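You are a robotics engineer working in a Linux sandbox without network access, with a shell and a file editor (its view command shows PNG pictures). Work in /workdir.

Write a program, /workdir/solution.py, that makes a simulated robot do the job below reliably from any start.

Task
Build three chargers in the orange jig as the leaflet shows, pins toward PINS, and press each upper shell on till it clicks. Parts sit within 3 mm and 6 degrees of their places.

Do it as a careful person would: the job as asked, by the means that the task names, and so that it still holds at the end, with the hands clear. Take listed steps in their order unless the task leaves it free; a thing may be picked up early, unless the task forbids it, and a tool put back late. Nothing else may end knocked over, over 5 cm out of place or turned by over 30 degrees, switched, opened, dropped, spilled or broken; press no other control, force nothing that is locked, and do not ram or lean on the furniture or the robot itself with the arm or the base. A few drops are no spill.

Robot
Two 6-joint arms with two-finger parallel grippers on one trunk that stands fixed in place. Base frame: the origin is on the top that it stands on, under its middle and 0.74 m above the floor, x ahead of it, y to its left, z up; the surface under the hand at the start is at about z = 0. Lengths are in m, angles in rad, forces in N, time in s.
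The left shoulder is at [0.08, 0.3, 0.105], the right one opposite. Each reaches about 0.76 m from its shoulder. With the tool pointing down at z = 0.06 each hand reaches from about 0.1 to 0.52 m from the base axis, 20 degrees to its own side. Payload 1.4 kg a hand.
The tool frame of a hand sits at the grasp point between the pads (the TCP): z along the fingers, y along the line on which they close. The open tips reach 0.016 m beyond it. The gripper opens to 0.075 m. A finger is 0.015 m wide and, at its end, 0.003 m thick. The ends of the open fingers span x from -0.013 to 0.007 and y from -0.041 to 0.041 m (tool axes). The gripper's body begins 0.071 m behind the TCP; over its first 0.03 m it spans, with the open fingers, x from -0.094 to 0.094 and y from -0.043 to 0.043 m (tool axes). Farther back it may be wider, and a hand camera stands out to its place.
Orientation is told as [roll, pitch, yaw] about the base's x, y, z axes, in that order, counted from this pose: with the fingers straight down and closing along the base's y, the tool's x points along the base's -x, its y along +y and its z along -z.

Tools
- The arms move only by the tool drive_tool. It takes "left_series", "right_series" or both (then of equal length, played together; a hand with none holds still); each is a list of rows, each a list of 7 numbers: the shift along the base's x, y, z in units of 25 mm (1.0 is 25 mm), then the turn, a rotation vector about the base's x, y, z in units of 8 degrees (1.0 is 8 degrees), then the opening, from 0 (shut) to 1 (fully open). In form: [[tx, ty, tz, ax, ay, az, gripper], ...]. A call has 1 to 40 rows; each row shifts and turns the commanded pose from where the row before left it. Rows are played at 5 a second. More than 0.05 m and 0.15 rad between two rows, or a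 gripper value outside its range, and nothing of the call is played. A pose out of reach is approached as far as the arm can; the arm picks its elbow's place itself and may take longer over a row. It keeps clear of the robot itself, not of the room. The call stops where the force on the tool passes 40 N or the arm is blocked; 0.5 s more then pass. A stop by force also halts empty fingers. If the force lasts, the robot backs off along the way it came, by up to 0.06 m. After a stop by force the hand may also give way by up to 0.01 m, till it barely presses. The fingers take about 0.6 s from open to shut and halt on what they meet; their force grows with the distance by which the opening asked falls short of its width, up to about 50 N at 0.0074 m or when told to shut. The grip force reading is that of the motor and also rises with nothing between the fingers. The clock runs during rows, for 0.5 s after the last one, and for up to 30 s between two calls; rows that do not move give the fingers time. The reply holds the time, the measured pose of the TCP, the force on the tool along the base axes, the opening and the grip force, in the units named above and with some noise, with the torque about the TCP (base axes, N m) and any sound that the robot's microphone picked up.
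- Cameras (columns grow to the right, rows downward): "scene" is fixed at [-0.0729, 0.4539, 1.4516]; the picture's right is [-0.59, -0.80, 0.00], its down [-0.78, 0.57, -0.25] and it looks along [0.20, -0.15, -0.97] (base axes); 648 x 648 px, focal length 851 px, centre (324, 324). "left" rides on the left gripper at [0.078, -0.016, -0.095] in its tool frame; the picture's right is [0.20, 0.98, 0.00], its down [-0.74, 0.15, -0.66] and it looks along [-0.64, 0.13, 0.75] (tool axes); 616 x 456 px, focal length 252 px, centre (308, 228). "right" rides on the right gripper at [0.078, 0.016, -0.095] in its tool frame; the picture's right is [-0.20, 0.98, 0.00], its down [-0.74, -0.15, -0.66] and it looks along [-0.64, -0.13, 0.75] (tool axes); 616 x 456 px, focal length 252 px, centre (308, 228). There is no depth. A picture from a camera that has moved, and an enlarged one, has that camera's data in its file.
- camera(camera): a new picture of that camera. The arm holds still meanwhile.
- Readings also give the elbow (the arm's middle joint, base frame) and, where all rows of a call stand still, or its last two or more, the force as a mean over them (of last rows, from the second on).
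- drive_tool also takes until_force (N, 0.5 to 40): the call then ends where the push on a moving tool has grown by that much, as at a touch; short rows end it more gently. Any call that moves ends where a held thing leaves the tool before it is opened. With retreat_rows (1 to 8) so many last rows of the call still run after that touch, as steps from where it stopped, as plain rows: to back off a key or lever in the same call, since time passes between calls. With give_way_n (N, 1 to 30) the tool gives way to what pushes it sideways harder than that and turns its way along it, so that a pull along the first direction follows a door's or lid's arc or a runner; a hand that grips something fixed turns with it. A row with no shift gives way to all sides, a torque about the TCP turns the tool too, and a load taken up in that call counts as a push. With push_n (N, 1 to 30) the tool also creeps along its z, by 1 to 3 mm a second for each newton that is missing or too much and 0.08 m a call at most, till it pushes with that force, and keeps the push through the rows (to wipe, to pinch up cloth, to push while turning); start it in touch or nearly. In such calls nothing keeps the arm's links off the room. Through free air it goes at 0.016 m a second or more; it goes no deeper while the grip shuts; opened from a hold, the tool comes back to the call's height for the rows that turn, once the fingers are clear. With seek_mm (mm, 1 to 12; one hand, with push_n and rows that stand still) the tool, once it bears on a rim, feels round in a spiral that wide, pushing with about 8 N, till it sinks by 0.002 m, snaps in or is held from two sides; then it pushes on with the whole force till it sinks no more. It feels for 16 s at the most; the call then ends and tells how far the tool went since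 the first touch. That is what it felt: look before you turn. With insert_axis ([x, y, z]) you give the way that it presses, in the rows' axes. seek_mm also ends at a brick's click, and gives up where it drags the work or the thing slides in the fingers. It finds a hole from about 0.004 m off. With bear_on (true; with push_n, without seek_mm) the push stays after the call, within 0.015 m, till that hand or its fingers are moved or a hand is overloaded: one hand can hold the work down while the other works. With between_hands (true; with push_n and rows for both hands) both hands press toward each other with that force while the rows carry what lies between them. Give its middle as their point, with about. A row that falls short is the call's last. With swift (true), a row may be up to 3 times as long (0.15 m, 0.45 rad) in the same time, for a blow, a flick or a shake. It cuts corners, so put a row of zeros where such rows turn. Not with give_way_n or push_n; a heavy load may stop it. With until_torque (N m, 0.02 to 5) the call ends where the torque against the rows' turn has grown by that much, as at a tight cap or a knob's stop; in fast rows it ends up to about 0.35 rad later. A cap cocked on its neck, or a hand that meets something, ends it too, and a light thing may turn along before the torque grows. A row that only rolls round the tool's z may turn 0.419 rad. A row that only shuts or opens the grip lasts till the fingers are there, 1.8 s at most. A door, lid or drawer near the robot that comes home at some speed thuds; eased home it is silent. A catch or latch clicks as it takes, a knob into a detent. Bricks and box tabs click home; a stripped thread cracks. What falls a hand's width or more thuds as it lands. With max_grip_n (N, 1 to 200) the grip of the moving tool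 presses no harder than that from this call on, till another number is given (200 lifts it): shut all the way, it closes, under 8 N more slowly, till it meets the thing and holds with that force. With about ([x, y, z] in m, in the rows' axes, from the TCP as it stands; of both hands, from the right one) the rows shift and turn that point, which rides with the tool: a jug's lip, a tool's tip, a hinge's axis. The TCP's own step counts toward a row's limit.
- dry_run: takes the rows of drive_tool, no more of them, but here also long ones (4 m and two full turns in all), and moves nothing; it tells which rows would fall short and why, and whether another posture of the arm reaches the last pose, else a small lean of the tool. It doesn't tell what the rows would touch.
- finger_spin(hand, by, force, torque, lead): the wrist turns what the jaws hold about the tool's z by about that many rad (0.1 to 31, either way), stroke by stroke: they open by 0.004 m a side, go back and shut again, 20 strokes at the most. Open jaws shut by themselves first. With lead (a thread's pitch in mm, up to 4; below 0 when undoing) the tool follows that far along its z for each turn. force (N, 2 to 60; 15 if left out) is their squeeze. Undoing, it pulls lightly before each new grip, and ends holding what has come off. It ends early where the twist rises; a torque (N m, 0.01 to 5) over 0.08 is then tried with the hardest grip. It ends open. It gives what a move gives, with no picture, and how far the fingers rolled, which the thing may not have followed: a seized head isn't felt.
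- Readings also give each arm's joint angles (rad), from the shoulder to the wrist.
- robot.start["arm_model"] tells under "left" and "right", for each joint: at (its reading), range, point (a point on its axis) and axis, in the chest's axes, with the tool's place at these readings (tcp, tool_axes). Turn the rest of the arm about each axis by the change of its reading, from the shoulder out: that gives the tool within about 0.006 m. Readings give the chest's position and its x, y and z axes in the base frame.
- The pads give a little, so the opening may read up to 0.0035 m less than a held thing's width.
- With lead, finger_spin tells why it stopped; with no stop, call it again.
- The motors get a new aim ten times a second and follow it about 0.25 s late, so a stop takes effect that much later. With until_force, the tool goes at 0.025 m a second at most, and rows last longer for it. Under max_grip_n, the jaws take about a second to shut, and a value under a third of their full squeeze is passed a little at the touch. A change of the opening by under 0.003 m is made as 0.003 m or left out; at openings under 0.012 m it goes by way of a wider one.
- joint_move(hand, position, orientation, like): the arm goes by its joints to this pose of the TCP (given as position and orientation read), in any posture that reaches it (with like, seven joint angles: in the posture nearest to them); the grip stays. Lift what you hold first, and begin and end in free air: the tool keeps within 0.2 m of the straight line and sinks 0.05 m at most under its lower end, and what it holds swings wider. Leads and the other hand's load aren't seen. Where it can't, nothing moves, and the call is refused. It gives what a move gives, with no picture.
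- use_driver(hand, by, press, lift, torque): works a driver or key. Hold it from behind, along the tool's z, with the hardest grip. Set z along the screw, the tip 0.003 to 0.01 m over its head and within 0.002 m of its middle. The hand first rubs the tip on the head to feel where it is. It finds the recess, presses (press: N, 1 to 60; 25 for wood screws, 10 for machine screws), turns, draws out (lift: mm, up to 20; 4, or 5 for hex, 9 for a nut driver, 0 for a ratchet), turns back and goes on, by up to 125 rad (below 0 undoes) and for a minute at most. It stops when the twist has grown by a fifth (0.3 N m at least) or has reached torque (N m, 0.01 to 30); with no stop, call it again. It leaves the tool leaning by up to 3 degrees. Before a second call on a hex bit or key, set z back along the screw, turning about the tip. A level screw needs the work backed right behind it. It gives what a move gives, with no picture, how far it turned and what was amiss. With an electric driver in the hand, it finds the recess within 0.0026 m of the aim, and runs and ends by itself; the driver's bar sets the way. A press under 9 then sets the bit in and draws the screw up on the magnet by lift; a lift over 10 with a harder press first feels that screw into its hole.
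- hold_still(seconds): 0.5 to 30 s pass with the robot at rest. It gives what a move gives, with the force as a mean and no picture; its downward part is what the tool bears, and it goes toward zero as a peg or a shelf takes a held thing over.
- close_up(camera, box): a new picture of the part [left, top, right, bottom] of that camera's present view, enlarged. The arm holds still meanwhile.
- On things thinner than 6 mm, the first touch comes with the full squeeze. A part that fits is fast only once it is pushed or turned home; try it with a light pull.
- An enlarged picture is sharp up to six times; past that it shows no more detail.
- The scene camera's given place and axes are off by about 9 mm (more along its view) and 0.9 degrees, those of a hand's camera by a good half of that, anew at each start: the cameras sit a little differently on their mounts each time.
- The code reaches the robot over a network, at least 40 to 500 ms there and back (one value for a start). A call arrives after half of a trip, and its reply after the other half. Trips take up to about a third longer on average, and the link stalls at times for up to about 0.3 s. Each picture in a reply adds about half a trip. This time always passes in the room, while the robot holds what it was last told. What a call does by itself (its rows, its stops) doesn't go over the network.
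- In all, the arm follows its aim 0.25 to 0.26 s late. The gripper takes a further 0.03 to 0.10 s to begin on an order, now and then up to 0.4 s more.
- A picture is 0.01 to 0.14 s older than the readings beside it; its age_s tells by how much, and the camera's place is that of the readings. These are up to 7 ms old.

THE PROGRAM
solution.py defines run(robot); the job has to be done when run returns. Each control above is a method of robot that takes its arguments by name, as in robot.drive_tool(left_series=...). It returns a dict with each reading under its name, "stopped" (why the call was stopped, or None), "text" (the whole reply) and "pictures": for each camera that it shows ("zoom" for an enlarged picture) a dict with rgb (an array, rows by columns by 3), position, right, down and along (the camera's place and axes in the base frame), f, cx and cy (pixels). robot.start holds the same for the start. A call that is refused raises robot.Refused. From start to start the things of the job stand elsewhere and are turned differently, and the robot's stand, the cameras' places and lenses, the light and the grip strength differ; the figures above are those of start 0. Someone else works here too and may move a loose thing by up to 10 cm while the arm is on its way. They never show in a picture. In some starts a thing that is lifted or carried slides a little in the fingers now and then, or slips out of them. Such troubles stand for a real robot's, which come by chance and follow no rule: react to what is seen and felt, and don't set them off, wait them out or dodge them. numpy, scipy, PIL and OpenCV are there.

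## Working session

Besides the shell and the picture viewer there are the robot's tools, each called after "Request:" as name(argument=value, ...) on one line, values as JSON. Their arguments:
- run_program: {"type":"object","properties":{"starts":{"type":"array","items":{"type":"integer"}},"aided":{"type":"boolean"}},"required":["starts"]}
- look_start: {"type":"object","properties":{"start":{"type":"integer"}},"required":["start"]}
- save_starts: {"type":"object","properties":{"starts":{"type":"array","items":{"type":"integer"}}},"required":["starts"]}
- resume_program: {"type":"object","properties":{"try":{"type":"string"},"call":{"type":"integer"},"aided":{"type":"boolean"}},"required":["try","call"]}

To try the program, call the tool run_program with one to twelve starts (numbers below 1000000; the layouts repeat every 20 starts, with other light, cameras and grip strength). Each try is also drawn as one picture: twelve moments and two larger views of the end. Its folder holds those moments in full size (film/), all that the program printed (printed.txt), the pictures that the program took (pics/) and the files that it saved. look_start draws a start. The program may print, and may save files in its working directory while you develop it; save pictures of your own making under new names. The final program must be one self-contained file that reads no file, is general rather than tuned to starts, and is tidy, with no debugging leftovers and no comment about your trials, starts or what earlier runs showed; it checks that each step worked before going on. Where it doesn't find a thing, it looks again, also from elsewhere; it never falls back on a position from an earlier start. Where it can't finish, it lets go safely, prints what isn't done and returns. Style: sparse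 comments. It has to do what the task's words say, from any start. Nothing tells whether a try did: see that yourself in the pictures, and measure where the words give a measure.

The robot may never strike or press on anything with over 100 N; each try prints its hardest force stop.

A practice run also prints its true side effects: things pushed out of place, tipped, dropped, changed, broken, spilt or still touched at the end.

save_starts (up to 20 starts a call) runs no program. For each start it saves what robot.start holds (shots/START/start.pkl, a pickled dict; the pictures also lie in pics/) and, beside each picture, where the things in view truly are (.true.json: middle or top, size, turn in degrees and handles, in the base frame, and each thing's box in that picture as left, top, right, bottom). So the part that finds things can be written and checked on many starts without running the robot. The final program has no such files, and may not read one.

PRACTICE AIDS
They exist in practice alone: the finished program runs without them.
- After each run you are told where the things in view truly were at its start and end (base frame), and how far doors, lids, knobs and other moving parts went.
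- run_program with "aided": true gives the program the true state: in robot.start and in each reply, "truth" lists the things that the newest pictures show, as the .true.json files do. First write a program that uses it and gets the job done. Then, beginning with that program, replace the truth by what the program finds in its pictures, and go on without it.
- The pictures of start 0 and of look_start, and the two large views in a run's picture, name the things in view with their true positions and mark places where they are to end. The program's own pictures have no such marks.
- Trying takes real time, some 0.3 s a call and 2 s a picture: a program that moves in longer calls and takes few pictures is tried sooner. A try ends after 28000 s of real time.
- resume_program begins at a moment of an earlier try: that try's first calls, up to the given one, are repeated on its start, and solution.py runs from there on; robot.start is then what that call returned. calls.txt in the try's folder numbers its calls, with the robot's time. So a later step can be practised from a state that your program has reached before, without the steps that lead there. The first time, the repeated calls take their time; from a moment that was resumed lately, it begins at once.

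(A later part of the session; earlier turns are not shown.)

```bash
cd /workdir; cat src/c_vision.py
```

```text
# ---------------------------------------------------------------- vision

# How far a pose may be off in each of its six ways.
RESTING = (8, 8, 2.5, 0.012, 0.012, 0.1)
ASTRAY = (8, 8, 5, 0.02, 0.02, 0.1)
FIRM = (1, 0.5, 1, 0.006, 0.015, 0.008)
SLID = (3, 0.5, 3, 0.012, 0.05, 0.012)
FALLEN = (4, 3, 4, 0.15, 0.12, 0.08)


def tone(rgb):
    return np.log(np.maximum(rgb, 0) + 20.0)


def greenish(rgb):
    return (rgb[..., 1] > 1.35 * rgb[..., 0] + 3) & (rgb[..., 1] > 1.15 * rgb[..., 2])


@dataclass
class Fit:
    at: np.ndarray
    doubt: np.ndarray   # covariance of a shift and turn in the thing's own frame
    share: float        # of the expected edge points, how many were found
    count: int

    @property
    def evidence(self):
        return (self.share - 0.5) * self.count


class View:
    """A picture, the camera's pose, and the things that are expected in it."""

    def __init__(self, raw, camera=None, things=()):
        self.smooth = cv2.GaussianBlur(np.asarray(raw["rgb"], np.float32), (0, 0), 0.7)
        self.f = raw["f"]
        self.centre = np.array([raw["cx"], raw["cy"]]) - 0.5
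        self.size = np.array(self.smooth.shape[1::-1])
        self.told = frame(raw["position"], [raw["right"], raw["down"], raw["along"]])
        self.camera = self.told if camera is None else camera
        self.things = list(things)
        self.gradients = {}

    def project(self, pts):
        pts = put(inv(self.camera), pts)
        return self.f * pts[..., :2] / np.maximum(pts[..., 2:], 1e-3) + self.centre

    def rays(self, uv):
        rays = np.concatenate([(uv - self.centre) / self.f, np.ones(uv.shape[:-1] + (1,))], -1)
        return unit(rays) @ self.camera[:3, :3].T

    def onto(self, uv, height):
        """Where pixels lie on a level plane."""
        rays, eye = self.rays(uv), self.camera[:3, 3]
        return eye + rays * (height - eye[2]) / np.minimum(rays[..., 2:], -0.05)

    def scale(self, at):
        return self.f / np.linalg.norm((at - self.camera)[:3, 3])

    def inside(self, uv, margin=0):
        return ((uv >= margin) & (uv <= self.size - 1 - margin)).all(-1)

    def sample(self, uv):
        return cv2.remap(self.smooth, uv.astype(np.float32), None, cv2.INTER_LINEAR, borderMode=cv2.BORDER_REPLICATE)

    def colours(self, pts):
        """The colours at points, and which of them are in the picture."""
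        uv = self.project(pts)
        return self.sample(uv.reshape(-1, uv.shape[-2], 2)).reshape(pts.shape), self.inside(uv)

    def trace(self, things, uv):
        """Depth, colour and the number of the thing that each pixel should show."""
        rays = self.rays(uv)
        depth, owner = np.full(len(rays), 1e4), np.full(len(rays), -1)
        colour = np.tile(np.array(GROUND, float), (len(rays), 1))
        for k, thing in enumerate(things):
            d, c = thing.shape.cast(put(inv(thing.at), self.camera[:3, 3]), rays @ thing.at[:3, :3], thing.at[2, :3])
            hit = d < depth
            depth[hit], colour[hit], owner[hit] = d[hit], c[hit], k
        return depth, colour, owner

    def unlikeness(self, thing, at):
        """How much the picture differs from a thing's colours at a pose; more than one if it is mostly hidden."""
        uv = self.project(put(at, thing.shape.pts))
        blur = 1.3 * self.scale(at) * 40 / np.ptp(uv, axis=0)
        uv = np.dstack(np.meshgrid(*np.linspace(uv.min(0), uv.max(0), 40).T))
        whole = self.trace([Thing(thing.shape, at)], uv.reshape(-1, 2))[2] == 0
        _, colour, owner = self.trace(self.with_thing(thing, at), uv.reshape(-1, 2))
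        seen = self.inside(uv) & (owner == 0).reshape(40, 40)
        if seen.sum() <= 0.4 * whole.sum():
            return 2
        soft = lambda rgb: cv2.GaussianBlur(rgb * seen[..., None], (0, 0), blur[0], sigmaY=blur[1])[seen]
        weight = soft(np.ones((40, 40, 3)))
        error = tone(soft(self.sample(uv)) / weight) - tone(soft(colour.reshape(40, 40, 3)) / weight)
        red, green, blue = error.mean(0)
        return np.linalg.norm([error.std(0).mean(), 0.25 * (green + 0.2), 0.2 * (red - blue)])

    def shows(self, part, fit):
        return fit.share > 0.7 and fit.count >= 20 and self.unlikeness(part, fit.at) < part.kind.unlike

    def with_thing(self, thing, at):
        return [Thing(thing.shape, at)] + [t for t in self.things if t is not thing]

    def edge_points(self, shape, at, gap):
        """Points along the edges that face the camera, their normals in the picture, and their edges' numbers."""
        eye = put(inv(at), self.camera[:3, 3])
        a, b, n1, n2, bevel = np.split(shape.edges, [3, 6, 9, 12], axis=1)
        f1, f2 = ((eye - a) * n1).sum(1), ((eye - a) * n2).sum(1)
        reach = np.linalg.norm(np.cross(unit(b - a), eye - a), axis=1)
        ahead = inv(self.camera) @ at
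        seen = (np.maximum(f1, f2) > 0) & (put(ahead, a)[:, 2] > 10) & (put(ahead, b)[:, 2] > 10)
        # A broken edge shows at its outer line against the background, else at its lower line.
        inward = np.where(np.minimum(f1, f2) > 0.05 * reach, n1[:, 2] > n2[:, 2], np.abs(f1) > np.abs(f2))
        shift = -bevel * np.where(inward[:, None], n1, n2)
        a, b = (a + shift)[seen], (b + shift)[seen]
        along = self.project(put(at, b)) - self.project(put(at, a))
        count = ((np.linalg.norm(along, axis=1) - 2) // gap).clip(0, 150).astype(int)
        edge = np.repeat(np.arange(len(a)), count)
        t = (np.arange(len(edge)) - np.repeat(np.cumsum(count) - count, count) + 0.7) / (count[edge] + 0.4)
        pts = a[edge] + t[:, None] * (b - a)[edge]
        keep = self.inside(self.project(put(at, pts)), 4)
        return pts[keep], unit(along[edge])[keep] @ [[0, 1], [-1, 0]], edge[keep]

    def edges(self, thing, at, gap=None):
        """The edge points of a thing that would show at this pose, with the step in tone across each."""
        gap = gap or np.clip(thing.shape.size.max() * self.scale(at) / 10, 3, 6)
        pts, normal, edge = self.edge_points(thing.shape, at, gap)
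        uv, far = self.project(put(at, pts)), np.linalg.norm(put(at, pts) - self.camera[:3, 3], axis=1)
        aside = 1.2 + 0.5 * self.f / far[:, None]
        sides = np.vstack([uv - aside * normal, uv + aside * normal])
        depth, colour, owner = self.trace(self.with_thing(thing, at), sides)
        depth, colour, owner = depth.reshape(2, -1), colour.reshape(2, -1, 3), owner.reshape(2, -1)
        slack = 1.5 + 4 * aside[:, 0] * far / self.f
        mine = ((owner == 0) & (np.abs(depth - far) < slack)).any(0) & (depth.min(0) > far - slack)
        step = tone(colour[1]) - tone(colour[0])
        keep = mine & (np.linalg.norm(step, axis=1) > 0.3)
        return pts[keep], normal[keep], step[keep], edge[keep]

    def hits(self, uv, normal, step, reach):
        """The offsets along each normal at which the expected step peaks, and their quality from 0 to 1."""
        offsets = np.arange(-reach - 1.5, reach + 1.6, 0.5)
        line = uv[:, None] + offsets[:, None] * normal[:, None]
        along = (normal @ [[0, 1], [-1, 0]])[:, None]
        colour = sum(self.sample(line + s * along) for s in (-2.2, -0.7, 0.7, 2.2)) / 4
        before, after = colour[:, :-4], colour[:, 4:]
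        change, way = (after - before) / ((before + after) / 2 + 20), unit(step)[:, None]
        strength = (change * way).sum(2)
        strength = np.minimum(strength, 2 * strength - 0.5 * np.linalg.norm(change, axis=2))
        slope = ((after - before) * way).sum(2)
        left, mid, right = slope[:, :-2], slope[:, 1:-1], slope[:, 2:]
        peak = (mid > left) & (mid >= right) & (mid > 3)
        quality = np.where(peak, strength[:, 1:-1] / (0.12 + 0.2 * np.linalg.norm(step, axis=1)[:, None]), 0).clip(0)
        at = offsets[3:-3] + 0.25 * (left - right) / np.where(peak, left - 2 * mid + right, -1)
        best = np.argsort(-quality, axis=1)[:, :3]
        quality = np.take_along_axis(quality, best, 1)
        quality = quality / np.maximum(quality[:, :1], 1)
        return np.take_along_axis(at, best, 1), np.where(quality > 0.15, quality, 0)

    def fit(self, thing, at, slack, reaches=(7, 4, 2)):
        """Moves a thing from `at` till its edges lie on those pictured; `slack` is its doubt in each of six ways."""
        x, prior = np.zeros(6), np.diag(1 / np.square(slack))
        for reach in reaches:
            T = at @ pose(x[:3], x[3:])
            pts, normal, step, edge = self.edges(thing, T)
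            if len(pts) < 6:
                return Fit(at, np.linalg.inv(prior), 0, 0)
            offsets, quality = self.hits(self.project(put(T, pts)), normal, step, reach)
            J = slopes(lambda d: (self.project(put(T @ pose(d[:3], d[3:]), pts)) * normal).sum(1), 6)
            # The errors along one edge are alike, so a long edge counts for less than its points.
            worth = np.minimum(1, (4 / np.bincount(edge)[edge]) ** 0.5)
            for blur in np.geomspace(0.6 * reach, max(0.6, 0.2 * reach), 7):
                like = quality * np.exp(-0.5 * (offsets / blur) ** 2)
                miss = (like * offsets).sum(1) / (like.sum(1) + 1e-9)
                weight = worth * like.sum(1) / (like.sum(1) + 0.15) / blur ** 2
                H = prior + J.T @ (J * weight[:, None])
                change = np.linalg.solve(H, J.T @ (weight * miss) - prior @ x)
                x, offsets = x + change, offsets - (J @ change)[:, None]
        found = np.minimum(1, 2 * (quality * (np.abs(offsets) < 1.2)).max(1))
        return Fit(at @ pose(x[:3], x[3:]), np.linalg.inv(H), float(found.mean()), len(pts))

    def scores(self, thing, at, poses, blur):
        """How well the edges that show at one pose fit the picture under each of many poses near it."""
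        if blur not in self.gradients:
            soft = tone(cv2.GaussianBlur(self.smooth, (0, 0), blur))
            self.gradients[blur] = np.dstack([cv2.Sobel(soft, cv2.CV_32F, *d) for d in ((1, 0), (0, 1))]) * blur / 3
        pts, normal, step, _ = self.edges(thing, at, gap=3 * blur)
        size = np.linalg.norm(step, axis=1, keepdims=True)
        probe = (normal[:, :, None] * unit(step)[:, None]).reshape(-1, 6) / (0.12 + 0.2 * size)
        scores = []
        for some in np.array_split(poses, len(poses) // 1000 + 1):
            uv = self.project(pts @ some[:, :3, :3].transpose(0, 2, 1) + some[:, None, :3, 3])
            ok = self.inside(uv)
            column, row = np.rint(uv * ok[..., None]).astype(int).transpose(2, 0, 1)
            seen = np.einsum("nkc,kc->nk", self.gradients[blur][row, column], probe.astype(np.float32))
            scores.append((np.tanh(seen) * ok).sum(1) / (len(pts) + 5))
        return np.concatenate(scores)

    def best_fit(self, thing, groups, slack, blur, most=3):
        """Fits a thing from the likeliest of many poses, which come in groups of similar ones."""
        ranked = []
        for poses in groups:
            scores = self.scores(thing, poses[len(poses) // 2], poses, blur)
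            ranked.append((scores.max(), poses[scores.argmax()]))
        ranked.sort(key=lambda entry: -entry[0])
        fits = [self.fit(thing, at, slack, (2.5 * blur, 4, 2)) for _, at in ranked[:most]]
        return max(fits, key=lambda fit: fit.evidence)

    def search(self, thing, at, slack, spread, headings=(0,)):
        """Finds a thing that lies within `spread` of a pose and within 15 degrees of one of the headings."""
        blur = float(np.clip(round(2 * self.scale(at)) / 2, 1, 4))
        step = 1.5 * blur / self.scale(at)
        shifts = np.array([flat(x, y, 0) for x, y, _ in box(span(spread, step), span(spread, step), [0])]) - np.eye(4)
        turns = span(0.27, min(0.13, 3 * step / thing.shape.size.max()))
        groups = [np.concatenate([at @ flat(0, 0, 0, h + turn) + shifts for turn in turns]) for h in headings]
        return self.best_fit(thing, groups, slack, blur, most=4)

    def sweep(self, thing, heading=0):
        """Finds a big thing from a camera whose own pose is far off."""
        steps = span(0.24, 0.015)
        swings = np.array([self.camera @ pose(turn=s) @ inv(self.camera) for s in box(steps, steps, [0])])
        ray = (thing.at - self.camera)[:3, 3]
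        groups = [np.concatenate([swings @ pose(far * ray) @ thing.at @ flat(0, 0, 0, heading + yaw)
                                  for yaw in span(0.11, 0.035)]) for far in (-0.06, 0, 0.06)]
        return self.best_fit(thing, groups, (20, 20, 20, 0.1, 0.1, 0.1), blur=3)

    def on_level(self, thing, height):
        """Fits a thing that stands level at a known height, which pins down how far off it is."""
        top = thing.shape.centre * [1, 1, 2]
        middle = self.onto(self.project(put(thing.at, top)), height + top[2])
        at = flat(*middle, yaw_of(thing.at)) @ pose(-top)
        return self.fit(thing, at, (1.5, 1, 0.1, 0.003, 0.003, 0.02), (5, 3, 2))

    def patches(self, kind):
        """Poses of the patches that stand out in a kind's tint and have about its size."""
        bright = tone(self.smooth) @ np.array(kind.tint, np.float32)
        length, breadth, height = kind.shape.size
        eye, found = self.camera[:3, 3], []
        for level in np.linspace(np.median(bright), bright.max(), 12)[1:-1]:
            for outline in cv2.findContours((bright > level).astype(np.uint8), cv2.RETR_LIST, cv2.CHAIN_APPROX_SIMPLE)[0]:
                if cv2.contourArea(outline) < 20:
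                    continue
                pts = self.onto(outline[:, 0].astype(float), TRAY_FLOOR + 0.6 * height)
                (x, y), sides, _ = cv2.minAreaRect(pts[:, :2].astype(np.float32))
                slant = np.hypot(x - eye[0], y - eye[1]) / eye[2]
                extra = np.sort(sides) - np.sort([length, breadth])
                fits = (extra < 8 + height * slant).all() and max(sides) > 0.8 * max(length, breadth) and extra[0] > -22
                if fits and slant < 1.8 and all(apart(flat(x, y, 0), other) > 5 for other in found):
                    found.append(flat(x, y, TRAY_FLOOR))
        return found

    def strays(self, thing, spread):
        """Places near a thing's last pose that show its colour rather than those of the known things, best first."""
        u, v = np.meshgrid(span(spread, 1.5), span(spread, 1.5))
        uv = self.project(put(flat(*thing.at[:2, 3], 20, yaw_of(thing.at)), np.dstack([u, v, 0 * u])))
        rgb, uv = self.sample(uv).reshape(-1, 3), uv.reshape(-1, 2)
        _, expected, owner = self.trace(self.things, uv)
        expected[owner < 0] = np.where(greenish(rgb)[:, None], MAT, TRAY)[owner < 0]
        seen = tone(rgb) - np.median((tone(rgb) - tone(expected))[self.inside(uv)], axis=0)
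        off = lambda colour: np.linalg.norm(seen - tone(colour), axis=1).clip(0.2, 0.9)
        gain = off(expected) - np.min([off(solid.top) for solid in thing.shape.solids], axis=0)
        gain = (gain.clip(-0.1) * self.inside(uv)).reshape(u.shape)
        length, breadth = thing.shape.size[:2] / 6
        soft = lambda k: cv2.GaussianBlur(gain, (0, 0), k * length, sigmaY=k * breadth, borderType=cv2.BORDER_CONSTANT)
        gain = (soft(1) - 0.7 * soft(2.5)).ravel()
        for _ in range(3):
            k = gain.argmax()
            if gain[k] > 0.02:
                yield uv[k]
            gain[np.hypot((u - u.flat[k]) / length, (v - v.flat[k]) / breadth).ravel() < 3] = 0

    def leaning(self, thing, pixel, heights):
        """Fits a thing whose middle shows near a pixel and that has turned by up to 60 degrees since its last pose."""
        shape, longest = thing.shape, thing.shape.size.max()
        step = np.clip(longest / 12, 2, 5)
        steps, fine = span(0.25 * longest, step), min(0.125, 3 * step / longest)
        middles = np.array([self.onto(pixel, z) + (x, y, 0) for x, y, z in box(steps, steps, heights)])
        shifts = np.array([pose(middle) for middle in middles]) - np.eye(4)
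        turned = lambda turn: pose(turn=turn) @ flat(0, 0, 0, yaw_of(thing.at)) @ pose(-shape.centre)
        turns = [turn for turn in np.array(box(*[span(1, 3 * fine)] * 3)) if np.linalg.norm(turn) < 1]
        groups = (np.concatenate([turned(turn + tweak) + shifts for tweak in box(*[(-fine, 0, fine)] * 3)]) for turn in turns)
        blur = round(step * self.scale(pose(middles[0])) / 1.5)
        return self.polish(thing, self.best_fit(thing, groups, FALLEN, blur, most=20))

    def polish(self, thing, fit):
        """Starts a fit anew from poses all round it, and keeps the best that stays above the table."""
        kicks = np.vstack([np.diag(FALLEN), -np.diag(FALLEN)])
        for _ in range(3):
            fits = [self.fit(thing, fit.at @ pose(kick[:3], kick[3:]), FALLEN, (10, 5, 2)) for kick in kicks]
            fit = max(fits + [fit], key=lambda f: f.evidence + 2 * min(0, lowest(thing, f.at) + 2))
        return fit
```

```bash
cd /workdir; cat src/d_arm.py
```

```text
# ---------------------------------------------------------------- the arms

class Chain:
    """An arm's kinematics, from the model that the robot gives at the start."""

    JOINTS = [0, 1, 3, 4, 5, 6]

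    def __init__(self, model, chest):
        self.rest = np.array(model["at"])[self.JOINTS]
        self.low, self.high = np.array(model["range"])[self.JOINTS].T
        self.points = put(chest, np.array(model["point"])[self.JOINTS] * 1000)
        self.axes = unit(np.array(model["axis"])[self.JOINTS]) @ chest[:3, :3].T
        self.tool = chest @ frame(model["tcp"], model["tool_axes"])

    def forward(self, q):
        """The tool's pose, and how each joint shifts and turns it."""
        T, spots = np.eye(4), []
        for point, axis, angle in zip(self.points, self.axes, q - self.rest):
            spots.append((put(T, point), T[:3, :3] @ axis))
            step = pose(turn=axis * angle)
            step[:3, 3] = point - step[:3, :3] @ point
            T = T @ step
        T = T @ self.tool
        points, axes = np.array(spots).transpose(1, 0, 2)
        return T, np.vstack([np.cross(axes, T[:3, 3] - points).T, axes.T])

    def solve(self, goal, q, offset=0):
        """Joint angles for a tool pose, and by how much they miss it; the joints truly stand `offset` further."""
        weight = np.array([1, 1, 1, 200, 200, 200])
        for _ in range(25):
            T, J = self.forward(q + offset)
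            miss = shift_between(T, goal) * weight
            if np.linalg.norm(miss) < 0.01:
                break
            J = J * weight[:, None]
            step = np.linalg.solve(J.T @ J + 30 * np.eye(6), J.T @ miss)
            q = np.clip(q + step / max(1, 2.5 * np.abs(step).max()), self.low, self.high)
        return q, np.linalg.norm(miss)


class Arm:
    """Moves a hand to true poses, learning how its readings err and how its joints trail their aim."""

    # Errors of the readings: the base's shift, the tool's shift, the joints' offsets, the joints' play.
    DOUBT = np.r_[12, 12, 1.5, 2, 2, 2, 0.025, 0.015, 0.02, 0.04, 0.04, 0.04, 0.003, 0.002, 0.002, 0.003, 0.003, 0.003]
    FRICTION = np.array([4, 11, 7, 5, 6, 6]) / 1000
    SCATTER = np.array([1.3, 2.8, 3.2, 2.8, 2, 2]) / 1000
    TRAVEL, SQUEEZE = 80, 32

    def __init__(self, robot, name):
        self.robot, self.name = robot, name
        start = robot.start
        self.chain = Chain(start["arm_model"][name], frame(start["chest position"], start["chest axes"]))
        self.base = self.chain.points[0] * [1, 1, 0]
        self.error, self.doubt = np.zeros(18), np.diag(self.DOUBT ** 2)
        self.sag = self.sag_aloft = np.zeros(6)
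        self.friction = self.FRICTION
        self.q = self.q_seen = self.chain.rest
        self.held = self.hold = self.grip = None
        self.clicked, self.clear = False, {}
        self.take(start)
        self.aim, self.opening = self.q, min(self.width, 75)
        self.mount = inv(self.read) @ View(start["pictures"][name]).told

    def call(self, control, **arguments):
        try:
            return getattr(self.robot, control)(**arguments)
        except self.robot.Refused as refusal:
            raise Trouble(f"{control} was refused: {refusal}") from refusal

    def take(self, reply):
        self.reply = reply
        turn = Rot.from_euler("xyz", reply[self.name + "_orientation"]).as_rotvec()
        self.read = pose(np.array(reply[self.name + "_position"]) * 1000, turn) @ FINGERS_DOWN
        self.q = self.chain.solve(self.read, np.array(reply[self.name + "_joint angles"])[Chain.JOINTS])[0]
        self.width = reply[self.name + "_width"] * 1000
        self.clicked |= any(line.startswith("heard") and ("snap" in line or "click" in line)
                            for line in reply.get("text", "").splitlines())
        if self.held:
            self.held.at = self.tool() @ self.grip

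    def holds(self):
        return self.held is not None and -4 < self.width - self.held.kind.width < 2

    def tool(self, change=0):
        e = self.error + change
        return pose(e[:3]) @ self.chain.forward(self.q + e[6:12] + e[12:])[0] @ pose(e[3:6])

    def joints_for(self, goal, near=None):
        e = self.error
        if near is None:
            near = np.array([-self.bearing(goal), 0.5, 1.3, 1.3, np.pi / 2, 0])
        return self.chain.solve(pose(-e[:3]) @ goal @ pose(-e[3:6]), near, e[6:12] + e[12:])

    def bearing(self, T):
        return np.arctan2(T[1, 3] - self.base[1], T[0, 3] - self.base[0])

    def reaches(self, goal):
        """Whether the hand gets to a pose with some room to spare, and to travel height over it."""
        outward = np.array([np.cos(self.bearing(goal)), np.sin(self.bearing(goal)), 0])
        inner, aloft = pose(-12 * outward) @ goal, raised(goal, self.TRAVEL - goal[2, 3])
        for T in (pose(15 * outward) @ goal, inner, aloft):
            q, miss = self.joints_for(T)
            if miss > 0.5 or (np.minimum(q - self.chain.low, self.chain.high - q) < 0.06).any():
                return False
        if apart(goal, pose(self.base)) > 290 and goal[0, 3] > 210:
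            return True
        key = np.rint(goal[:3] * [10, 10, 10, 0.2]).astype(int).tobytes()
        if key not in self.clear:
            path = self.line(aloft, 120) + [self.joints_for(inner)[0]]
            reply = self.call("dry_run", **{self.name + "_series": self.rows(path, split=False)})
            self.clear[key] = "robot's body" not in reply["text"]
        return self.clear[key]

    def learn(self, thing_at, fit, ways=slice(6)):
        """Corrects the readings by a thing of known pose that was fitted from the present camera pose."""
        in_tool = inv(self.tool()) @ fit.at
        miss = lambda change: twist(inv(self.tool(change) @ in_tool) @ thing_at)[ways]
        noise = (fit.doubt + np.diag([0.1, 0.1, 0.1, 0.001, 0.001, 0.001]) ** 2)[ways, ways]
        change = np.zeros(18)
        for _ in range(2):
            H = slopes(lambda d: miss(change + d), 18)
            gain = self.doubt @ H.T @ np.linalg.inv(H @ self.doubt @ H.T + noise)
            change = gain @ (H @ change - miss(change))
        self.error, self.doubt = self.error + change, self.doubt - gain @ H @ self.doubt

    def picture(self, focus=None):
        """A view through the hand's camera, enlarged on the points given."""
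        kept = np.r_[np.ones(12), 0.8 * np.exp(-np.abs(self.q - self.q_seen).max() / 0.2) * np.ones(6)]
        self.error, self.q_seen = kept * self.error, self.q
        self.doubt = self.doubt * np.outer(kept, kept) + np.diag((1.0002 - kept ** 2) * self.DOUBT ** 2)
        if focus is None:
            raw = self.call("camera", camera=self.name)["pictures"][self.name]
        else:
            whole = View(self.robot.start["pictures"][self.name], self.tool() @ self.mount)
            uv = whole.project(focus)
            half = whole.size / 2 * np.clip(((np.ptp(uv, axis=0) + 30) / whole.size).max(), 0.4, 1)
            middle = np.clip((uv.min(0) + uv.max(0)) / 2, half, whole.size - half)
            corners = [int(round(v)) for v in np.r_[middle - half, middle + half]]
            raw = self.call("close_up", camera=self.name, box=corners)["pictures"]["zoom"]
        return View(raw, self.tool() @ self.mount, [Thing(finger_shape(self.width), self.tool())])

    def calibrate(self):
        """Finds how the camera sits on the hand from the outline of the fingers; tells whether they showed well."""
        for opening, shift in ((75, 6), (30, 1), (75, 0.5)):
            self.open(opening)
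            view = self.picture(put(self.tool(), box((7, -20), (-48, 48), (FINGERTIP, -25))))
            fingers = view.things[0]
            steps = span(2.5 * shift, 1.5)
            shifts = box(steps, steps, [0])
            groups = [np.array([pose(view.camera[:3, :3] @ np.add(s, (0, 0, z))) @ fingers.at for s in shifts])
                      for z in span(2 * shift, 3)]
            fit = view.best_fit(fingers, groups, [shift] * 3 + [0.004] * 3, blur=3)
            if fit.share < 0.65:
                return False
            self.mount = inv(fit.at) @ view.camera
        return True

    def rows(self, path, split=True):
        """The rows that take the aim through joint angles."""
        rows, last = [], self.chain.forward(self.aim)[0]
        for q in path:
            T = self.chain.forward(q)[0]
            step = shift_between(last, T)
            parts = 1 + split * int(max(np.linalg.norm(step[:3]) / 45, np.linalg.norm(step[3:]) / 0.14))
            rows += [np.r_[step[:3] / 25 / parts, np.degrees(step[3:]) / 8 / parts, self.opening / 75].tolist()] * parts
            last = T
        return rows

    def play(self, path, opening=None, **options):
        """Drives the aim through joint angles and then sets the fingers."""
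        path = np.clip(path, self.chain.low + 0.01, self.chain.high - 0.01)
        rows = self.rows(path)
        self.aim, self.opening = path[-1], self.opening if opening is None else opening
        rows.append([0] * 6 + [self.opening / 75])
        short = False
        for first in range(0, len(rows), 40):
            self.take(self.call("drive_tool", **{self.name + "_series": rows[first:first + 40]}, **options))
            short |= "out of reach" in self.reply["text"]
            if self.reply["stopped"]:
                self.aim = self.q
                raise Trouble(f"the {self.name} arm {self.reply['stopped']}")
        if short:
            self.aim = self.q + self.sag
            if np.linalg.norm(shift_between(self.read, self.chain.forward(path[-1])[0])) > 25:
                raise Trouble(f"the {self.name} arm fell short")

    def reach_for(self, q, joints=True, via=(), free=True):
        """Moves the chosen joints to q, aiming beyond it by their friction."""
        start = self.q
        way = np.sign(q - (via[-1] if len(via) else start)) * joints
        aim = np.where(joints, q + self.sag + way * self.friction, start + self.sag)
        self.play([v + self.sag for v in via] + [aim])
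        if free:
            short = np.clip((q - self.q) * joints, -0.015, 0.015)
            self.sag = np.clip(self.sag + 0.35 * short, -0.04, 0.04)
            self.friction = np.clip(self.friction + 0.1 * way * short, 0.4 * self.FRICTION, 2.5 * self.FRICTION)

    def line(self, goal, speed, start=None):
        """Joint angles on the way to a pose, swinging round the arm's base; `speed` is in mm a row."""
        q = self.q if start is None else start
        ends = [self.chain.forward(j)[0] for j in (q, self.joints_for(goal)[0])]
        bearings = [self.bearing(T) for T in ends]
        A, B = [flat(0, 0, 0, -b) @ pose(-self.base) @ T for b, T in zip(bearings, ends)]
        step, swing = shift_between(A, B), bearings[1] - bearings[0]
        yaws = [yaw_of(T @ FINGERS_DOWN) for T in (A, B)]
        lean = twist(inv(flat(0, 0, 0, -yaws[0]) @ A) @ flat(0, 0, 0, -yaws[1]) @ B)[3:]
        length = np.linalg.norm(np.r_[step[:3], swing * max(A[0, 3], B[0, 3]), 250 * np.diff(yaws), 250 * lean])
        path = []
        for t in np.linspace(0, 1, int(1.3 * length / speed) + 2)[1:]:
            t = t - 0.6 * np.sin(2 * np.pi * t) / (2 * np.pi)
            T = flat(0, 0, 0, t * (yaws[1] - yaws[0])) @ A @ pose(turn=t * lean)
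            T[:3, 3] = A[:3, 3] + t * step[:3]
            q = self.chain.solve(flat(*self.base, bearings[0] + t * swing) @ T, q)[0]
            path.append(q)
        return path

    def go(self, goal, speed=6, free=True):
        path = self.line(goal, speed)
        self.reach_for(path[-1], via=path[:-1], free=free)

    def travel(self, goal):
        """Goes up to travel height, across, and down to the goal."""
        path = [self.q]
        if self.tool()[2, 3] < self.TRAVEL - 5:
            path += self.line(raised(self.tool(), self.TRAVEL - self.tool()[2, 3]), 14)
        path += self.line(raised(goal, max(0, self.TRAVEL - goal[2, 3])), 28, path[-1])
        if goal[2, 3] < self.TRAVEL:
            path += self.line(goal, 12, path[-1])
        self.reach_for(path[-1], via=path[1:-1])
        self.sag_aloft = self.sag

    def miss(self, goal, point):
        return shift_between(self.tool() @ point, goal @ point)

    def nudge(self, goal, point, weights, free=True):
        """A small step toward a pose, by those joints that promise the least error at `point` of the tool."""
        if np.linalg.norm(self.miss(goal, point) * [1, 1, 1, 100, 100, 100]) > 20:
            return self.go(goal, free=free)
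        T, J = self.chain.forward(self.q)
        J[:3] += np.cross(J[3:].T, T[:3, :3] @ point[:3, 3]).T
        J, miss = J * np.array(weights)[:, None], self.miss(goal, point) * weights
        options = []
        for joints in np.array(list(itertools.product((False, True), repeat=6)))[1:]:
            step = np.linalg.lstsq(J * joints, miss, rcond=None)[0]
            scatter = np.square(J * joints * self.SCATTER).sum()
            options.append((np.square(J @ step - miss).sum() + scatter, step, joints))
        _, step, joints = min(options, key=lambda option: option[0])
        self.reach_for(self.q + step, joints, free=free)

    def settle(self, goal, point, weights, tries=6, free=True):
        """Nudges till the weighted error is under one."""
        for _ in range(tries):
            if np.linalg.norm(self.miss(goal, point) * weights) < 1:
                break
            self.nudge(goal, point, weights, free)

    def creep(self, goal, point, weights):
        """Goes down to a pose in short steps, each corrected sideways, unless something holds the hand up."""
        depth = max(0, -self.miss(goal, point)[2])
        for height in np.linspace(depth, 0, int(depth / 3.2) + 2)[1:]:
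            self.nudge(raised(goal, height), point, weights * [1, 1, 2, 2, 2, 1], free=False)
            if self.miss(raised(goal, height), point)[2] < -6:
                break

    def press(self, force):
        """Pushes down, harder step by step, till it clicks or the push reaches `force`, and lifts off."""
        top = self.chain.forward(self.aim)[0]
        below = lambda depth: self.chain.solve(raised(top, -depth), self.aim)[0]
        for depth in range(20, 100, 6):
            self.play([below(depth)] * 3)
            if self.clicked or self.reply[self.name + "_force"][2] > force:
                break
        self.play([below(d) for d in np.linspace(depth, -12, 8)])

    def open(self, opening):
        if abs(opening - self.opening) > 1:
            self.play([self.q + self.sag], opening, max_grip_n=self.SQUEEZE)
```

```bash
cd /workdir; cat src/e_job.py
```

```text
# ---------------------------------------------------------------- the job

ALL_ROUND = np.arange(12) * np.pi / 6
TIPS = flat(0, 0, FINGERTIP)


def hold(kind, turn, lean):
    """The tool's pose in the frame of a part that it grips."""
    tips = flat(*kind.tips, turn) @ pose((0, 0, 5 * abs(np.sin(lean))), (0, -lean, 0))
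    return tips @ TIPS @ FINGERS_DOWN


def squared(part):
    """A part's pose with some of its roll taken out, as the closing fingers will turn it."""
    tips = pose(part.kind.tips)
    return part.at @ tips @ pose(turn=(np.clip(-0.3 * part.at[2, 1], -0.2, 0.2), 0, 0)) @ inv(tips)


def level(T, height):
    return flat(T[0, 3], T[1, 3], height, yaw_of(T))


def jig_guesses(view):
    """Where a jig-sized patch of orange shows, likeliest first."""
    x, y = np.meshgrid(np.arange(0, 640, 4.0), np.arange(-700, 700, 4.0), indexing="ij")
    rgb, seen = view.colours(np.dstack([x, y, np.full_like(x, JIG_TOP)]))
    orange = (rgb[..., 0] > 1.4 * rgb[..., 1]) & (rgb[..., 0] > 1.6 * rgb[..., 2]) & (rgb[..., 0] > 40)
    votes = (seen * (1.0 * orange - greenish(rgb))).astype(np.float32)
    u, v = np.meshgrid(span(144, 4), span(144, 4), indexing="ij")
    yaws = span(np.pi / 2, 0.035)
    plates = [(abs(u * np.cos(a) + v * np.sin(a)) < 76) & (abs(v * np.cos(a) - u * np.sin(a)) < 118) for a in yaws]
    sums = np.array([cv2.filter2D(votes, -1, plate.astype(np.float32)) for plate in plates])
    sums[:, (x < 150) | (x > 480)] = 0
    for _ in range(2):
        k, i, j = np.unravel_index(sums.argmax(), sums.shape)
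        if sums[k, i, j] > 600:
            yield flat(x[i, j], y[i, j], JIG_TOP, yaws[k])
        sums[:, np.hypot(x - x[i, j], y - y[i, j]) < 250] = 0


class Station:
    def __init__(self, robot):
        self.robot = robot
        self.arms = [Arm(robot, "left"), Arm(robot, "right")]
        self.active = None
        self.jig = None
        self.places = []
        self.loose = []
        self.bays = [{} for _ in BAYS]
        self.closed = set()

    def parts(self):
        return self.loose + [part for bay in self.bays for part in bay.values()]

    def lacking(self, kind):
        return sum(part.kind is kind for part in self.parts()) < len(BAYS)

    def seat(self, kind, bay):
        shell = self.bays[bay].get(LOWER)
        return (shell.at if shell else self.jig.at @ flat(0, BAYS[bay], 0)) @ pose(kind.seat)

    # -- looking

    def lookout(self, arm, x, y, back=60):
        """A pose from which the hand's camera overlooks a place."""
        bearing = arm.bearing(flat(x, y, 0))
        radius = np.clip(np.hypot(x - arm.base[0], y - arm.base[1]) - back, 185, 360)
        return flat(*arm.base, bearing) @ flat(radius, 0, 135) @ FINGERS_DOWN

    def nearest(self, at):
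        return min(self.arms, key=lambda arm: apart(pose(arm.base), at))

    def park(self, arm):
        arm.travel(self.lookout(arm, arm.base[0] + 100, 1.4 * arm.base[1]))

    def use(self, arm):
        if self.active not in (None, arm):
            self.park(self.active)
        self.active = arm
        return arm

    def look(self, arm, focus=None):
        view = arm.picture(focus)
        view.things += [self.jig] * (self.jig is not None) + self.parts()
        self.refresh(arm, view)
        return view

    def refresh(self, arm, view):
        view.things[0].at, view.camera = arm.tool(), arm.tool() @ arm.mount
        if arm.held:
            arm.held.at = arm.tool() @ arm.grip

    def overlook(self, x, y):
        arm = self.use(self.nearest(flat(x, y, 0)))
        arm.travel(self.lookout(arm, x, y))
        return self.look(arm)

    def calibrate(self, arm):
        for x, y in ((400, 0), (100, 0.4), (300, -0.4), (300, 0.5)):
            arm.travel(self.lookout(arm, arm.base[0] + x, (1 + y) * arm.base[1]))
            if arm.calibrate():
                return self.park(arm)
        raise Trouble("the fingers don't show against the background")

    def first_sight(self, arm, jig, turns):
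        """Fits the jig from a hand whose readings are not corrected yet."""
        for back, aside in ((20, 0), (60, 40), (20, -40)):
            self.use(arm).travel(self.lookout(arm, *put(jig.at, (0, aside, 0))[:2], back))
            view = self.look(arm)
            fit, turn = max(((view.sweep(jig, turn), turn) for turn in turns), key=lambda pair: pair[0].evidence)
            if fit.share > 0.6 and fit.count >= 40:
                jig.at = jig.at @ flat(0, 0, 0, turn)
                arm.learn(jig.at, fit)
                return True
        return False

    def find_jig(self):
        views = itertools.chain([View(self.robot.camera(camera="scene")["pictures"]["scene"])],
                                (self.overlook(300, y) for y in (150, -150, 350, -350, 0)))
        for view in views:
            for at in jig_guesses(view):
                jig, near = Thing(jig_shape(), at), self.nearest(at)
                if self.first_sight(near, jig, (0, np.pi)):
                    self.jig = jig
                    self.first_sight(self.arms[near is self.arms[0]], jig, (0,))
                    self.places = [put(jig.at, (x, y, 0))[:2] for y in (300, -300, 200, -200, 420, -420, 0)
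                                   for x in (-50, 90)]
                    return
        raise Trouble("the jig wasn't found")

    def floor_under(self, view, part):
        x, y = part.shape.size[:2] / 2 + 8
        around = [(u * x, v * y, 0) for u, v, _ in box(span(1, 0.25), span(1, 0.25), [0]) if max(abs(u), abs(v)) == 1]
        rgb, seen = view.colours(put(level(part.at, 0), around))
        return 0 if (greenish(rgb) & seen).sum() > 0.6 * seen.sum() else TRAY_FLOOR

    def facing(self, view, part, fit, slack, heading):
        """Of a fit and its reverse, the one nearer to a heading, unless the other looks clearly more like the part."""
        fits = [fit, view.fit(part, fit.at @ flat(0, 0, 0, np.pi), slack)]
        fits.sort(key=lambda f: -np.cos(yaw_of(f.at) - heading))
        return fits[int(view.unlikeness(part, fits[0].at) > 1.15 * view.unlikeness(part, fits[1].at))]

    def spot(self, view):
        """Notes the loose parts that a view shows, after a closer look at each."""
        guesses = []
        for kind in filter(self.lacking, STEPS):
            for at in view.patches(kind):
                if apart(at, self.jig.at) < 560 and not any(covers(other, at) for other in self.parts() + [self.jig]):
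                    part = Thing(kind.shape, at, kind)
                    fit = view.search(part, at, ASTRAY, 10, ALL_ROUND)
                    part.at = fit.at
                    if fit.share > 0.65 and view.unlikeness(part, fit.at) < 1.5 * kind.unlike:
                        guesses.append((fit.evidence, part))
        tried = []
        for _, part in sorted(guesses, key=lambda guess: -guess[0]):
            rivals = self.parts() + [other for other in tried if other.kind is part.kind]
            if self.lacking(part.kind) and not any(covers(other, part.at) for other in rivals):
                tried.append(part)
                view = self.look(self.active, corners(part, 10))
                fit = view.search(part, part.at, ASTRAY, 8, ALL_ROUND)
                fit = self.facing(view, part, fit, ASTRAY, yaw_of(self.jig.at))
                if view.shows(part, fit):
                    part.at = fit.at
                    part.at = part.home = level(fit.at, self.floor_under(view, part))
                    self.loose.append(part)

    def hunt(self, part):
        """Looks round a lost part's last pose for it, as it may lie or lean on something, and notes it if it shows."""
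        x, y = part.at[:2, 3]
        arm = self.use(self.nearest(part.at))
        arm.open(75)
        for back, aside in ((10, 0), (-10, 45), (40, -45)):
            arm.travel(self.lookout(arm, x, y + aside, back))
            view = self.look(arm, corners(Thing(part.shape, level(part.at, 10)), 70))
            if covers(self.jig, part.at):
                self.sight_jig(arm, view)
            for pixel in view.strays(part, 80):
                fit = view.leaning(part, pixel, (20, 30, 40) if covers(self.jig, pose(view.onto(pixel, 20))) else (10, 20))
                if view.shows(part, fit) and lowest(part, fit.at) > -6:
                    part.at, part.fallen = fit.at, True
                    return self.loose.append(part)

    def stock(self, kind, lost=None):
        """The loose parts of a kind; looks about, first for one that was lost, while some are unknown."""
        if lost:
            self.loose.remove(lost)
            self.places.sort(key=lambda place: np.linalg.norm(place - lost.at[:2, 3]))
            self.spot(self.overlook(*lost.at[:2, 3]))
            if self.lacking(kind):
                self.hunt(lost)
        for _ in self.places:
            if not self.lacking(kind):
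                break
            self.places = self.places[1:] + self.places[:1]
            self.spot(self.overlook(*self.places[-1]))
        return [part for part in self.loose if part.kind is kind]

    def sight_jig(self, arm, view):
        """Corrects an arm's readings by the jig, and tells whether that showed."""
        fit = view.fit(self.jig, self.jig.at, (4, 4, 4, 0.015, 0.015, 0.015), (10, 5, 2))
        if fit.share < 0.7:
            fit = max(fit, view.search(self.jig, self.jig.at, (5, 5, 5, 0.02, 0.02, 0.02), 12), key=lambda f: f.share)
        if fit.share < 0.6:
            fit = max(fit, view.sweep(self.jig), key=lambda f: f.evidence)
        if fit.share >= 0.5:
            arm.learn(self.jig.at, fit)
            self.refresh(arm, view)
        return fit.share >= 0.5

    def sight_held(self, arm, view):
        """Checks how the part sits in the fingers, and follows it if it has slid."""
        part = arm.held
        if not arm.holds():
            raise Trouble(f"the {part.kind.name} slipped out")
        fit = view.fit(part, part.at, FIRM, (4, 2))
        if fit.share < 0.72:
            about = pose(part.kind.tips)
            shifts = [pose(s) @ about for s in box(span(9, 1.5), [0], span(9, 1.5))]
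            groups = [np.array([part.at @ s @ pose(turn=(0, tilt, 0)) @ inv(about) for s in shifts])
                      for tilt in span(0.5, 0.08)]
            other = view.best_fit(part, groups, SLID, blur=3)
            fit = other if other.share > fit.share + 0.1 else fit
        moved = np.ptp([view.project(put(at, part.shape.pts)) for at in (part.at, fit.at)], axis=0).max()
        if fit.share > 0.45 and moved > 0.5 * view.scale(part.at):
            part.at, arm.grip = fit.at, inv(arm.tool()) @ fit.at

    def sight_bay(self, arm, bay, part):
        """Looks at a bay and at the part that the hand holds or has let go there."""
        centre = self.jig.at @ flat(0, BAYS[bay], 0)
        view = self.look(arm, np.vstack([put(centre, box((-62, 62), (-30, 30), (0, 16))), corners(part)]))
        if not self.sight_jig(arm, view):
            raise Trouble("the jig doesn't show where it was")
        if arm.held:
            self.sight_held(arm, view)
        shell = self.bays[bay].get(LOWER)
        if shell and part.kind is not UPPER:
            shell.at = view.fit(shell, centre, (0.3, 0.3, 0.05, 0.001, 0.001, 0.003), (3, 2)).at
        return view

    def sight_loose(self, arm, part):
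        view = self.look(arm, corners(part, 15))
        fit = view.search(part, part.at, FALLEN if part.fallen else RESTING, 14)
        fit = view.polish(part, fit) if part.fallen else self.facing(view, part, fit, RESTING, yaw_of(part.at))
        if fit.share < 0.6 or view.unlikeness(part, fit.at) > 1.4 * part.kind.unlike:
            raise Trouble(f"the {part.kind.name} isn't where it was")
        if part.fallen:
            part.at = fit.at
        elif np.cos(yaw_of(fit.at) - yaw_of(part.at)) < 0:
            part.at = level(fit.at, part.at[2, 3])
            raise Replan
        else:
            arm.learn(level(fit.at, part.at[2, 3]), fit, slice(2, 3))
            part.at = level(arm.tool() @ arm.mount @ inv(view.camera) @ fit.at, part.at[2, 3])

    # -- planning

    def admits(self, arm, hand):
        """Whether an arm reaches a pose, and the gripper's body stays above the parts there."""
        body = put(hand, box((-94, 94), (-43, 43), [-71]))
        return all(p[2] > (55 if covers(self.jig, pose(p)) else 20) for p in body) and arm.reaches(hand)

    def ways(self, kind, at, leans):
        """The arms and holds with which a part at a pose can be reached, the squarest first."""
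        pitch = np.arcsin(at[2, 0])
        for lean, turn in itertools.product(leans, (0, np.pi)):
            grip = hold(kind, turn, lean - np.cos(turn) * (pitch - np.clip(pitch, -0.25, 0.25)))
            for arm in sorted(self.arms, key=lambda a: apart(pose(a.base), at)):
                if apart(pose(arm.base), at) < 540 + 250 * lean and self.admits(arm, at @ grip):
                    yield arm, grip, lean

    def direct(self, kind, at, goal):
        return next((way for way in self.ways(kind, at, (0, 0.17, -0.17)) if way[0].reaches(goal @ way[1])), None)

    def next_move(self, kind, parts, bays):
        for part in parts:
            if part.fallen:
                return part, min(bays, key=lambda bay: apart(part.at, self.seat(kind, bay))), None
        plans = [[self.direct(kind, part.at, self.seat(kind, bay)) for bay in bays] for part in parts]
        cost = np.array([[(1000 * abs(plan[2]) if plan else 2000) + (apart(part.at, self.seat(kind, bay)) / 100) ** 2
                          for plan, bay in zip(row, bays)] for row, part in zip(plans, parts)])
        i, j = min(zip(*linear_sum_assignment(cost)), key=lambda pair: cost[pair])
        return parts[i], bays[j], plans[i][j]

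    def bare_spots(self, kind):
        """Places on the bare table with room for a part."""
        length, breadth = kind.shape.size[:2] / 2 + (12, 18)
        room = box(np.linspace(-length, max(length, 37), 14), np.linspace(-breadth, breadth, 9), [0])
        for x, y in ((170, 0), (170, 130), (170, -130), (430, 0), (430, 150), (430, -150)):
            view = self.overlook(x, y)
            spots = [flat(x + u, y + v, 0, yaw) for u, v, yaw in box(span(40, 20), span(80, 20), span(1.6, 0.4))]
            for spot in sorted(spots, key=lambda s: abs(yaw_of(s)) + apart(s, flat(x, y, 0)) / 100):
                rgb, seen = view.colours(put(spot, room))
                if np.hypot(*spot[:2, 3]) > 155 and (greenish(rgb) & seen).all():
                    yield spot

    def stopover(self, part, goal):
        """An arm, a hold and a level place from which the part can then be taken to its goal."""
        ways = list(self.ways(part.kind, squared(part), (0, 0.17, -0.17, 0.3, -0.3, 0.42)))
        for spot in itertools.chain([part.home] * part.fallen, self.bare_spots(part.kind) if ways else ()):
            if self.direct(part.kind, spot, goal):
                for arm, grip, _ in ways:
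                    if self.admits(arm, spot @ grip):
                        return arm, grip, spot
        raise Trouble(f"no way was found to bring the {part.kind.name} within reach")

    # -- handling

    def pick(self, arm, part, grip):
        kind = part.kind
        self.use(arm).open(kind.width + (9 if part.fallen else 16))
        hand = lambda: squared(part) @ grip
        across = hand()[:3, 1]
        rise = pose((max(kind.shape.size[2], 20) + 12 - kind.tips[2]) * unit([0, 0, 1] - across[2] * across))
        arm.travel(rise @ hand())
        for _ in range(3):
            self.sight_loose(arm, part)
            if np.abs(arm.miss(rise @ hand(), np.eye(4)) * [1, 1, 1, 50, 50, 80]).max() < 5:
                break
            arm.go(rise @ hand())
        arm.go(hand(), 5, free=not part.fallen)
        arm.settle(hand(), TIPS, (0.6, 0.6, 1.3, 30, 30, 35), tries=5, free=not part.fallen)
        if part.fallen:
            arm.play([arm.aim], 0, max_grip_n=arm.SQUEEZE)
        elif (np.abs(arm.miss(hand(), TIPS)[:3]) > (4, 4, 3)).any():
            raise Trouble(f"the fingers didn't get down beside the {kind.name}")
        else:
            part.home = part.at
            arm.open(0)
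        off = twist(grip @ inv(arm.tool()) @ part.at)
        arm.held, arm.hold, arm.grip = part, grip, inv(grip) @ pose(off[:3] * [1, 0, 1], off[3:] * [0, 1, 0])
        if not arm.holds():
            raise Trouble(f"the fingers missed the {kind.name}")
        self.sight_held(arm, self.look(arm, corners(part, 5)))

    def release(self, arm):
        kind, arm.held = arm.held.kind, None
        arm.open(kind.width + 7)
        arm.go(raised(arm.tool(), 24), 5, free=False)

    def set_down(self, arm, spot):
        part, hand = arm.held, spot @ arm.hold
        over = lambda height: raised(hand, height + spot[2, 3] - lowest(part, hand @ arm.grip))
        arm.travel(over(24))
        self.sight_held(arm, self.look(arm, corners(part, 5)))
        arm.go(over(-3), 3, free=False)
        part.at, part.fallen = level(arm.tool() @ arm.grip, spot[2, 3]), False
        self.release(arm)

    def hand_for(self, arm, bay, offset):
        """The tool's pose that puts the held part at an offset from its seat."""
        return self.seat(arm.held.kind, bay) @ offset @ inv(arm.grip)

    def steer(self, arm, bay, offset):
        """Brings the held part to an offset from its seat, correcting and looking in turn."""
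        kind = arm.held.kind
        if np.linalg.norm(twist(arm.grip @ arm.hold)[3:]) > 0.25:
            raise Trouble(f"the {kind.name} has tilted in the fingers")
        if abs(arm.miss(self.hand_for(arm, bay, offset), arm.grip)[2]) > 4:
            arm.go(self.hand_for(arm, bay, offset), 4)
        for _ in range(4):
            arm.settle(self.hand_for(arm, bay, offset), arm.grip, kind.weights)
            if arm.miss(self.hand_for(arm, bay, offset), arm.grip)[2] < -5:
                raise Trouble(f"something is in the {kind.name}'s way")
            self.sight_bay(arm, bay, arm.held)
            if np.linalg.norm(arm.miss(self.hand_for(arm, bay, offset), arm.grip) * kind.weights) < 1.3:
                break

    def hood(self, arm, bay):
        """Gets the upper shell over the blocks: one corner goes down wide of them, is drawn in, and the rest follows."""
        side = np.sign(put(inv(self.seat(UPPER, bay)), arm.base)[1])
        tilt, wide, snug = np.array([-0.095 * side, -0.055, 0]), (-2.2, 2.2 * side), (0.9, -1.9 * side)
        weights = UPPER.weights * [1, 1, 2, 1, 1, 1]
        hand = lambda xy, height, share=1: self.hand_for(arm, bay, pose((*xy, height), share * tilt))
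        for _ in range(4):
            self.steer(arm, bay, pose((*wide, 17.3), tilt))
            arm.nudge(hand(wide, 12.1), arm.grip, weights)
            arm.settle(hand(snug, 12.1), arm.grip, weights, tries=3, free=False)
            for height, share in ((11, 0.6), (9.5, 0.2), (7.8, 0), (7.3, 0)):
                arm.nudge(hand(snug, height, share), arm.grip, weights, free=False)
            self.sight_bay(arm, bay, arm.held)
            if self.offset(arm.held, bay)[2] < 10.3:
                return
        raise Trouble("the upper shell won't go over the blocks")

    def offset(self, part, bay):
        """How far a part's corners are from where they belong, along each axis of its seat."""
        return np.abs(put(inv(self.seat(part.kind, bay)) @ part.at - np.eye(4), part.shape.pts)).max(0)

    def seated(self, arm, view, bay):
        """Whether the held part is so far down in its seat that it may be let go."""
        part, kind = arm.held, arm.held.kind
        seat, height = self.seat(kind, bay), self.offset(part, bay)[2]
        down = height < kind.drop
        # A small part's distance shows poorly in a picture, but here it stands on the rim or in the seat.
        if kind in (PIN, PORT, SHIELD) and (abs(height - kind.entry) < 2.4 or down and kind is SHIELD):
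            fit = view.on_level(part, seat[2, 3] + (0 if down else kind.entry - 0.2))
            if fit.share > 0.45:
                part.at, arm.grip = fit.at, inv(arm.tool()) @ fit.at
        x, y, _ = self.offset(part, bay)
        return down and y < 3 and x < (1.6 if kind is SHIELD else 3.5)

    def insert(self, arm, bay):
        part, kind = arm.held, arm.held.kind
        arm.clicked = False
        arm.travel(self.hand_for(arm, bay, flat(0, 0, kind.entry + (21 if kind is UPPER else 14))))
        self.sight_bay(arm, bay, part)
        if kind is UPPER:
            self.hood(arm, bay)
        for x, y in ((0, 0), (0, 0), (0, 0), (-0.7, 0), (0.7, 0), (0, 0.7), (0, -0.7)):
            self.steer(arm, bay, flat(x, y, kind.entry + 3))
            arm.creep(self.hand_for(arm, bay, flat(x, y, -2.5)), arm.grip, kind.weights)
            if self.seated(arm, self.sight_bay(arm, bay, part), bay):
                break
        else:
            raise Trouble(f"the {kind.name} won't go into its seat")
        self.release(arm)
        self.confirm(arm, bay, part)
        self.loose.remove(part)
        part.at, self.bays[bay][kind] = self.seat(kind, bay), part

    def confirm(self, arm, bay, part):
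        """Looks whether a part that was let go in its seat has settled there."""
        view = self.sight_bay(arm, bay, part)
        if part.kind is not SHIELD:
            part.at = self.seat(part.kind, bay)
        fit = view.on_level(part, self.seat(part.kind, bay)[2, 3])
        if fit.share < 0.6:
            other = view.search(part, part.at, ASTRAY, 12)
            fit = other if other.share > 0.75 else fit
        part.at = fit.at
        if fit.share > 0.6 and (self.offset(part, bay) > (3, 3, part.kind.drop + 0.8)).any():
            raise Trouble(f"the {part.kind.name} isn't seated")

    def close(self, arm, bay, grip):
        for x in (0, -25, 25, 0):
            over = self.seat(UPPER, bay) @ flat(x, 0, UPPER.shape.size[2] + 7 - UPPER.tips[2]) @ grip
            arm.go(raised(over, 8), 4)
            arm.open(0)
            arm.settle(over, TIPS, (0.5, 0.5, 0.3, 20, 20, 5), tries=4)
            arm.press(32)
            if arm.clicked:
                arm.open(UPPER.width)
                self.confirm(arm, bay, self.bays[bay][UPPER])
                return self.closed.add(bay)

    def recover(self, arm):
        """Puts back a part that is still in the fingers, and tells whether that worked."""
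        arm.sag = arm.sag_aloft
        try:
            if arm.holds():
                self.set_down(arm, arm.held.home)
                return True
        except Trouble as trouble:
            print(trouble)
        arm.held = None
        arm.open(min(75, max(arm.width + 8, arm.opening)))
        return False

    def bring(self, part, bay, plan):
        """Puts a part into its bay or, with no plan for that, onto a place from which there is one."""
        if plan is None:
            arm, grip, spot = self.stopover(part, self.seat(part.kind, bay))
            self.pick(arm, part, grip)
            return self.set_down(arm, spot)
        arm, grip, _ = plan
        self.pick(arm, part, grip)
        self.insert(arm, bay)
        if part.kind is UPPER:
            self.close(arm, bay, grip)

    def fill(self, kind):
        lost = None
        for _ in range(14):
            bays = [k for k, bay in enumerate(self.bays) if kind not in bay]
            missing, lost, part = lost, None, None
            try:
                parts = self.stock(kind, missing) if bays else []
                if not parts:
                    break
                part, bay, plan = self.next_move(kind, parts, bays)
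                self.bring(part, bay, plan)
            except Replan:
                pass
            except Trouble as trouble:
                print(f"{trouble}; trying again")
                if not self.recover(self.active) and part in self.loose:
                    lost = part
        if any(kind not in bay for bay in self.bays):
            raise Trouble(f"not every {kind.name} is in its place")

    def build(self):
        for arm in self.arms:
            self.calibrate(arm)
        self.find_jig()
        for kind in STEPS:
            self.fill(kind)

    def finish(self):
        for arm in self.arms:
            try:
                self.recover(arm)
                self.park(arm)
            except Trouble as trouble:
                print(trouble)
        for k, bay in enumerate(self.bays):
            missing = [kind.name for kind in STEPS if kind not in bay] + ["click"] * (k not in self.closed)
            print(f"charger {k + 1}:", "not done, it lacks its " + ", ".join(missing) if missing else "done")


def run(robot):
    station = Station(robot)
    try:
        station.build()
    except Trouble as trouble:
        print(trouble)
    station.finish()
```

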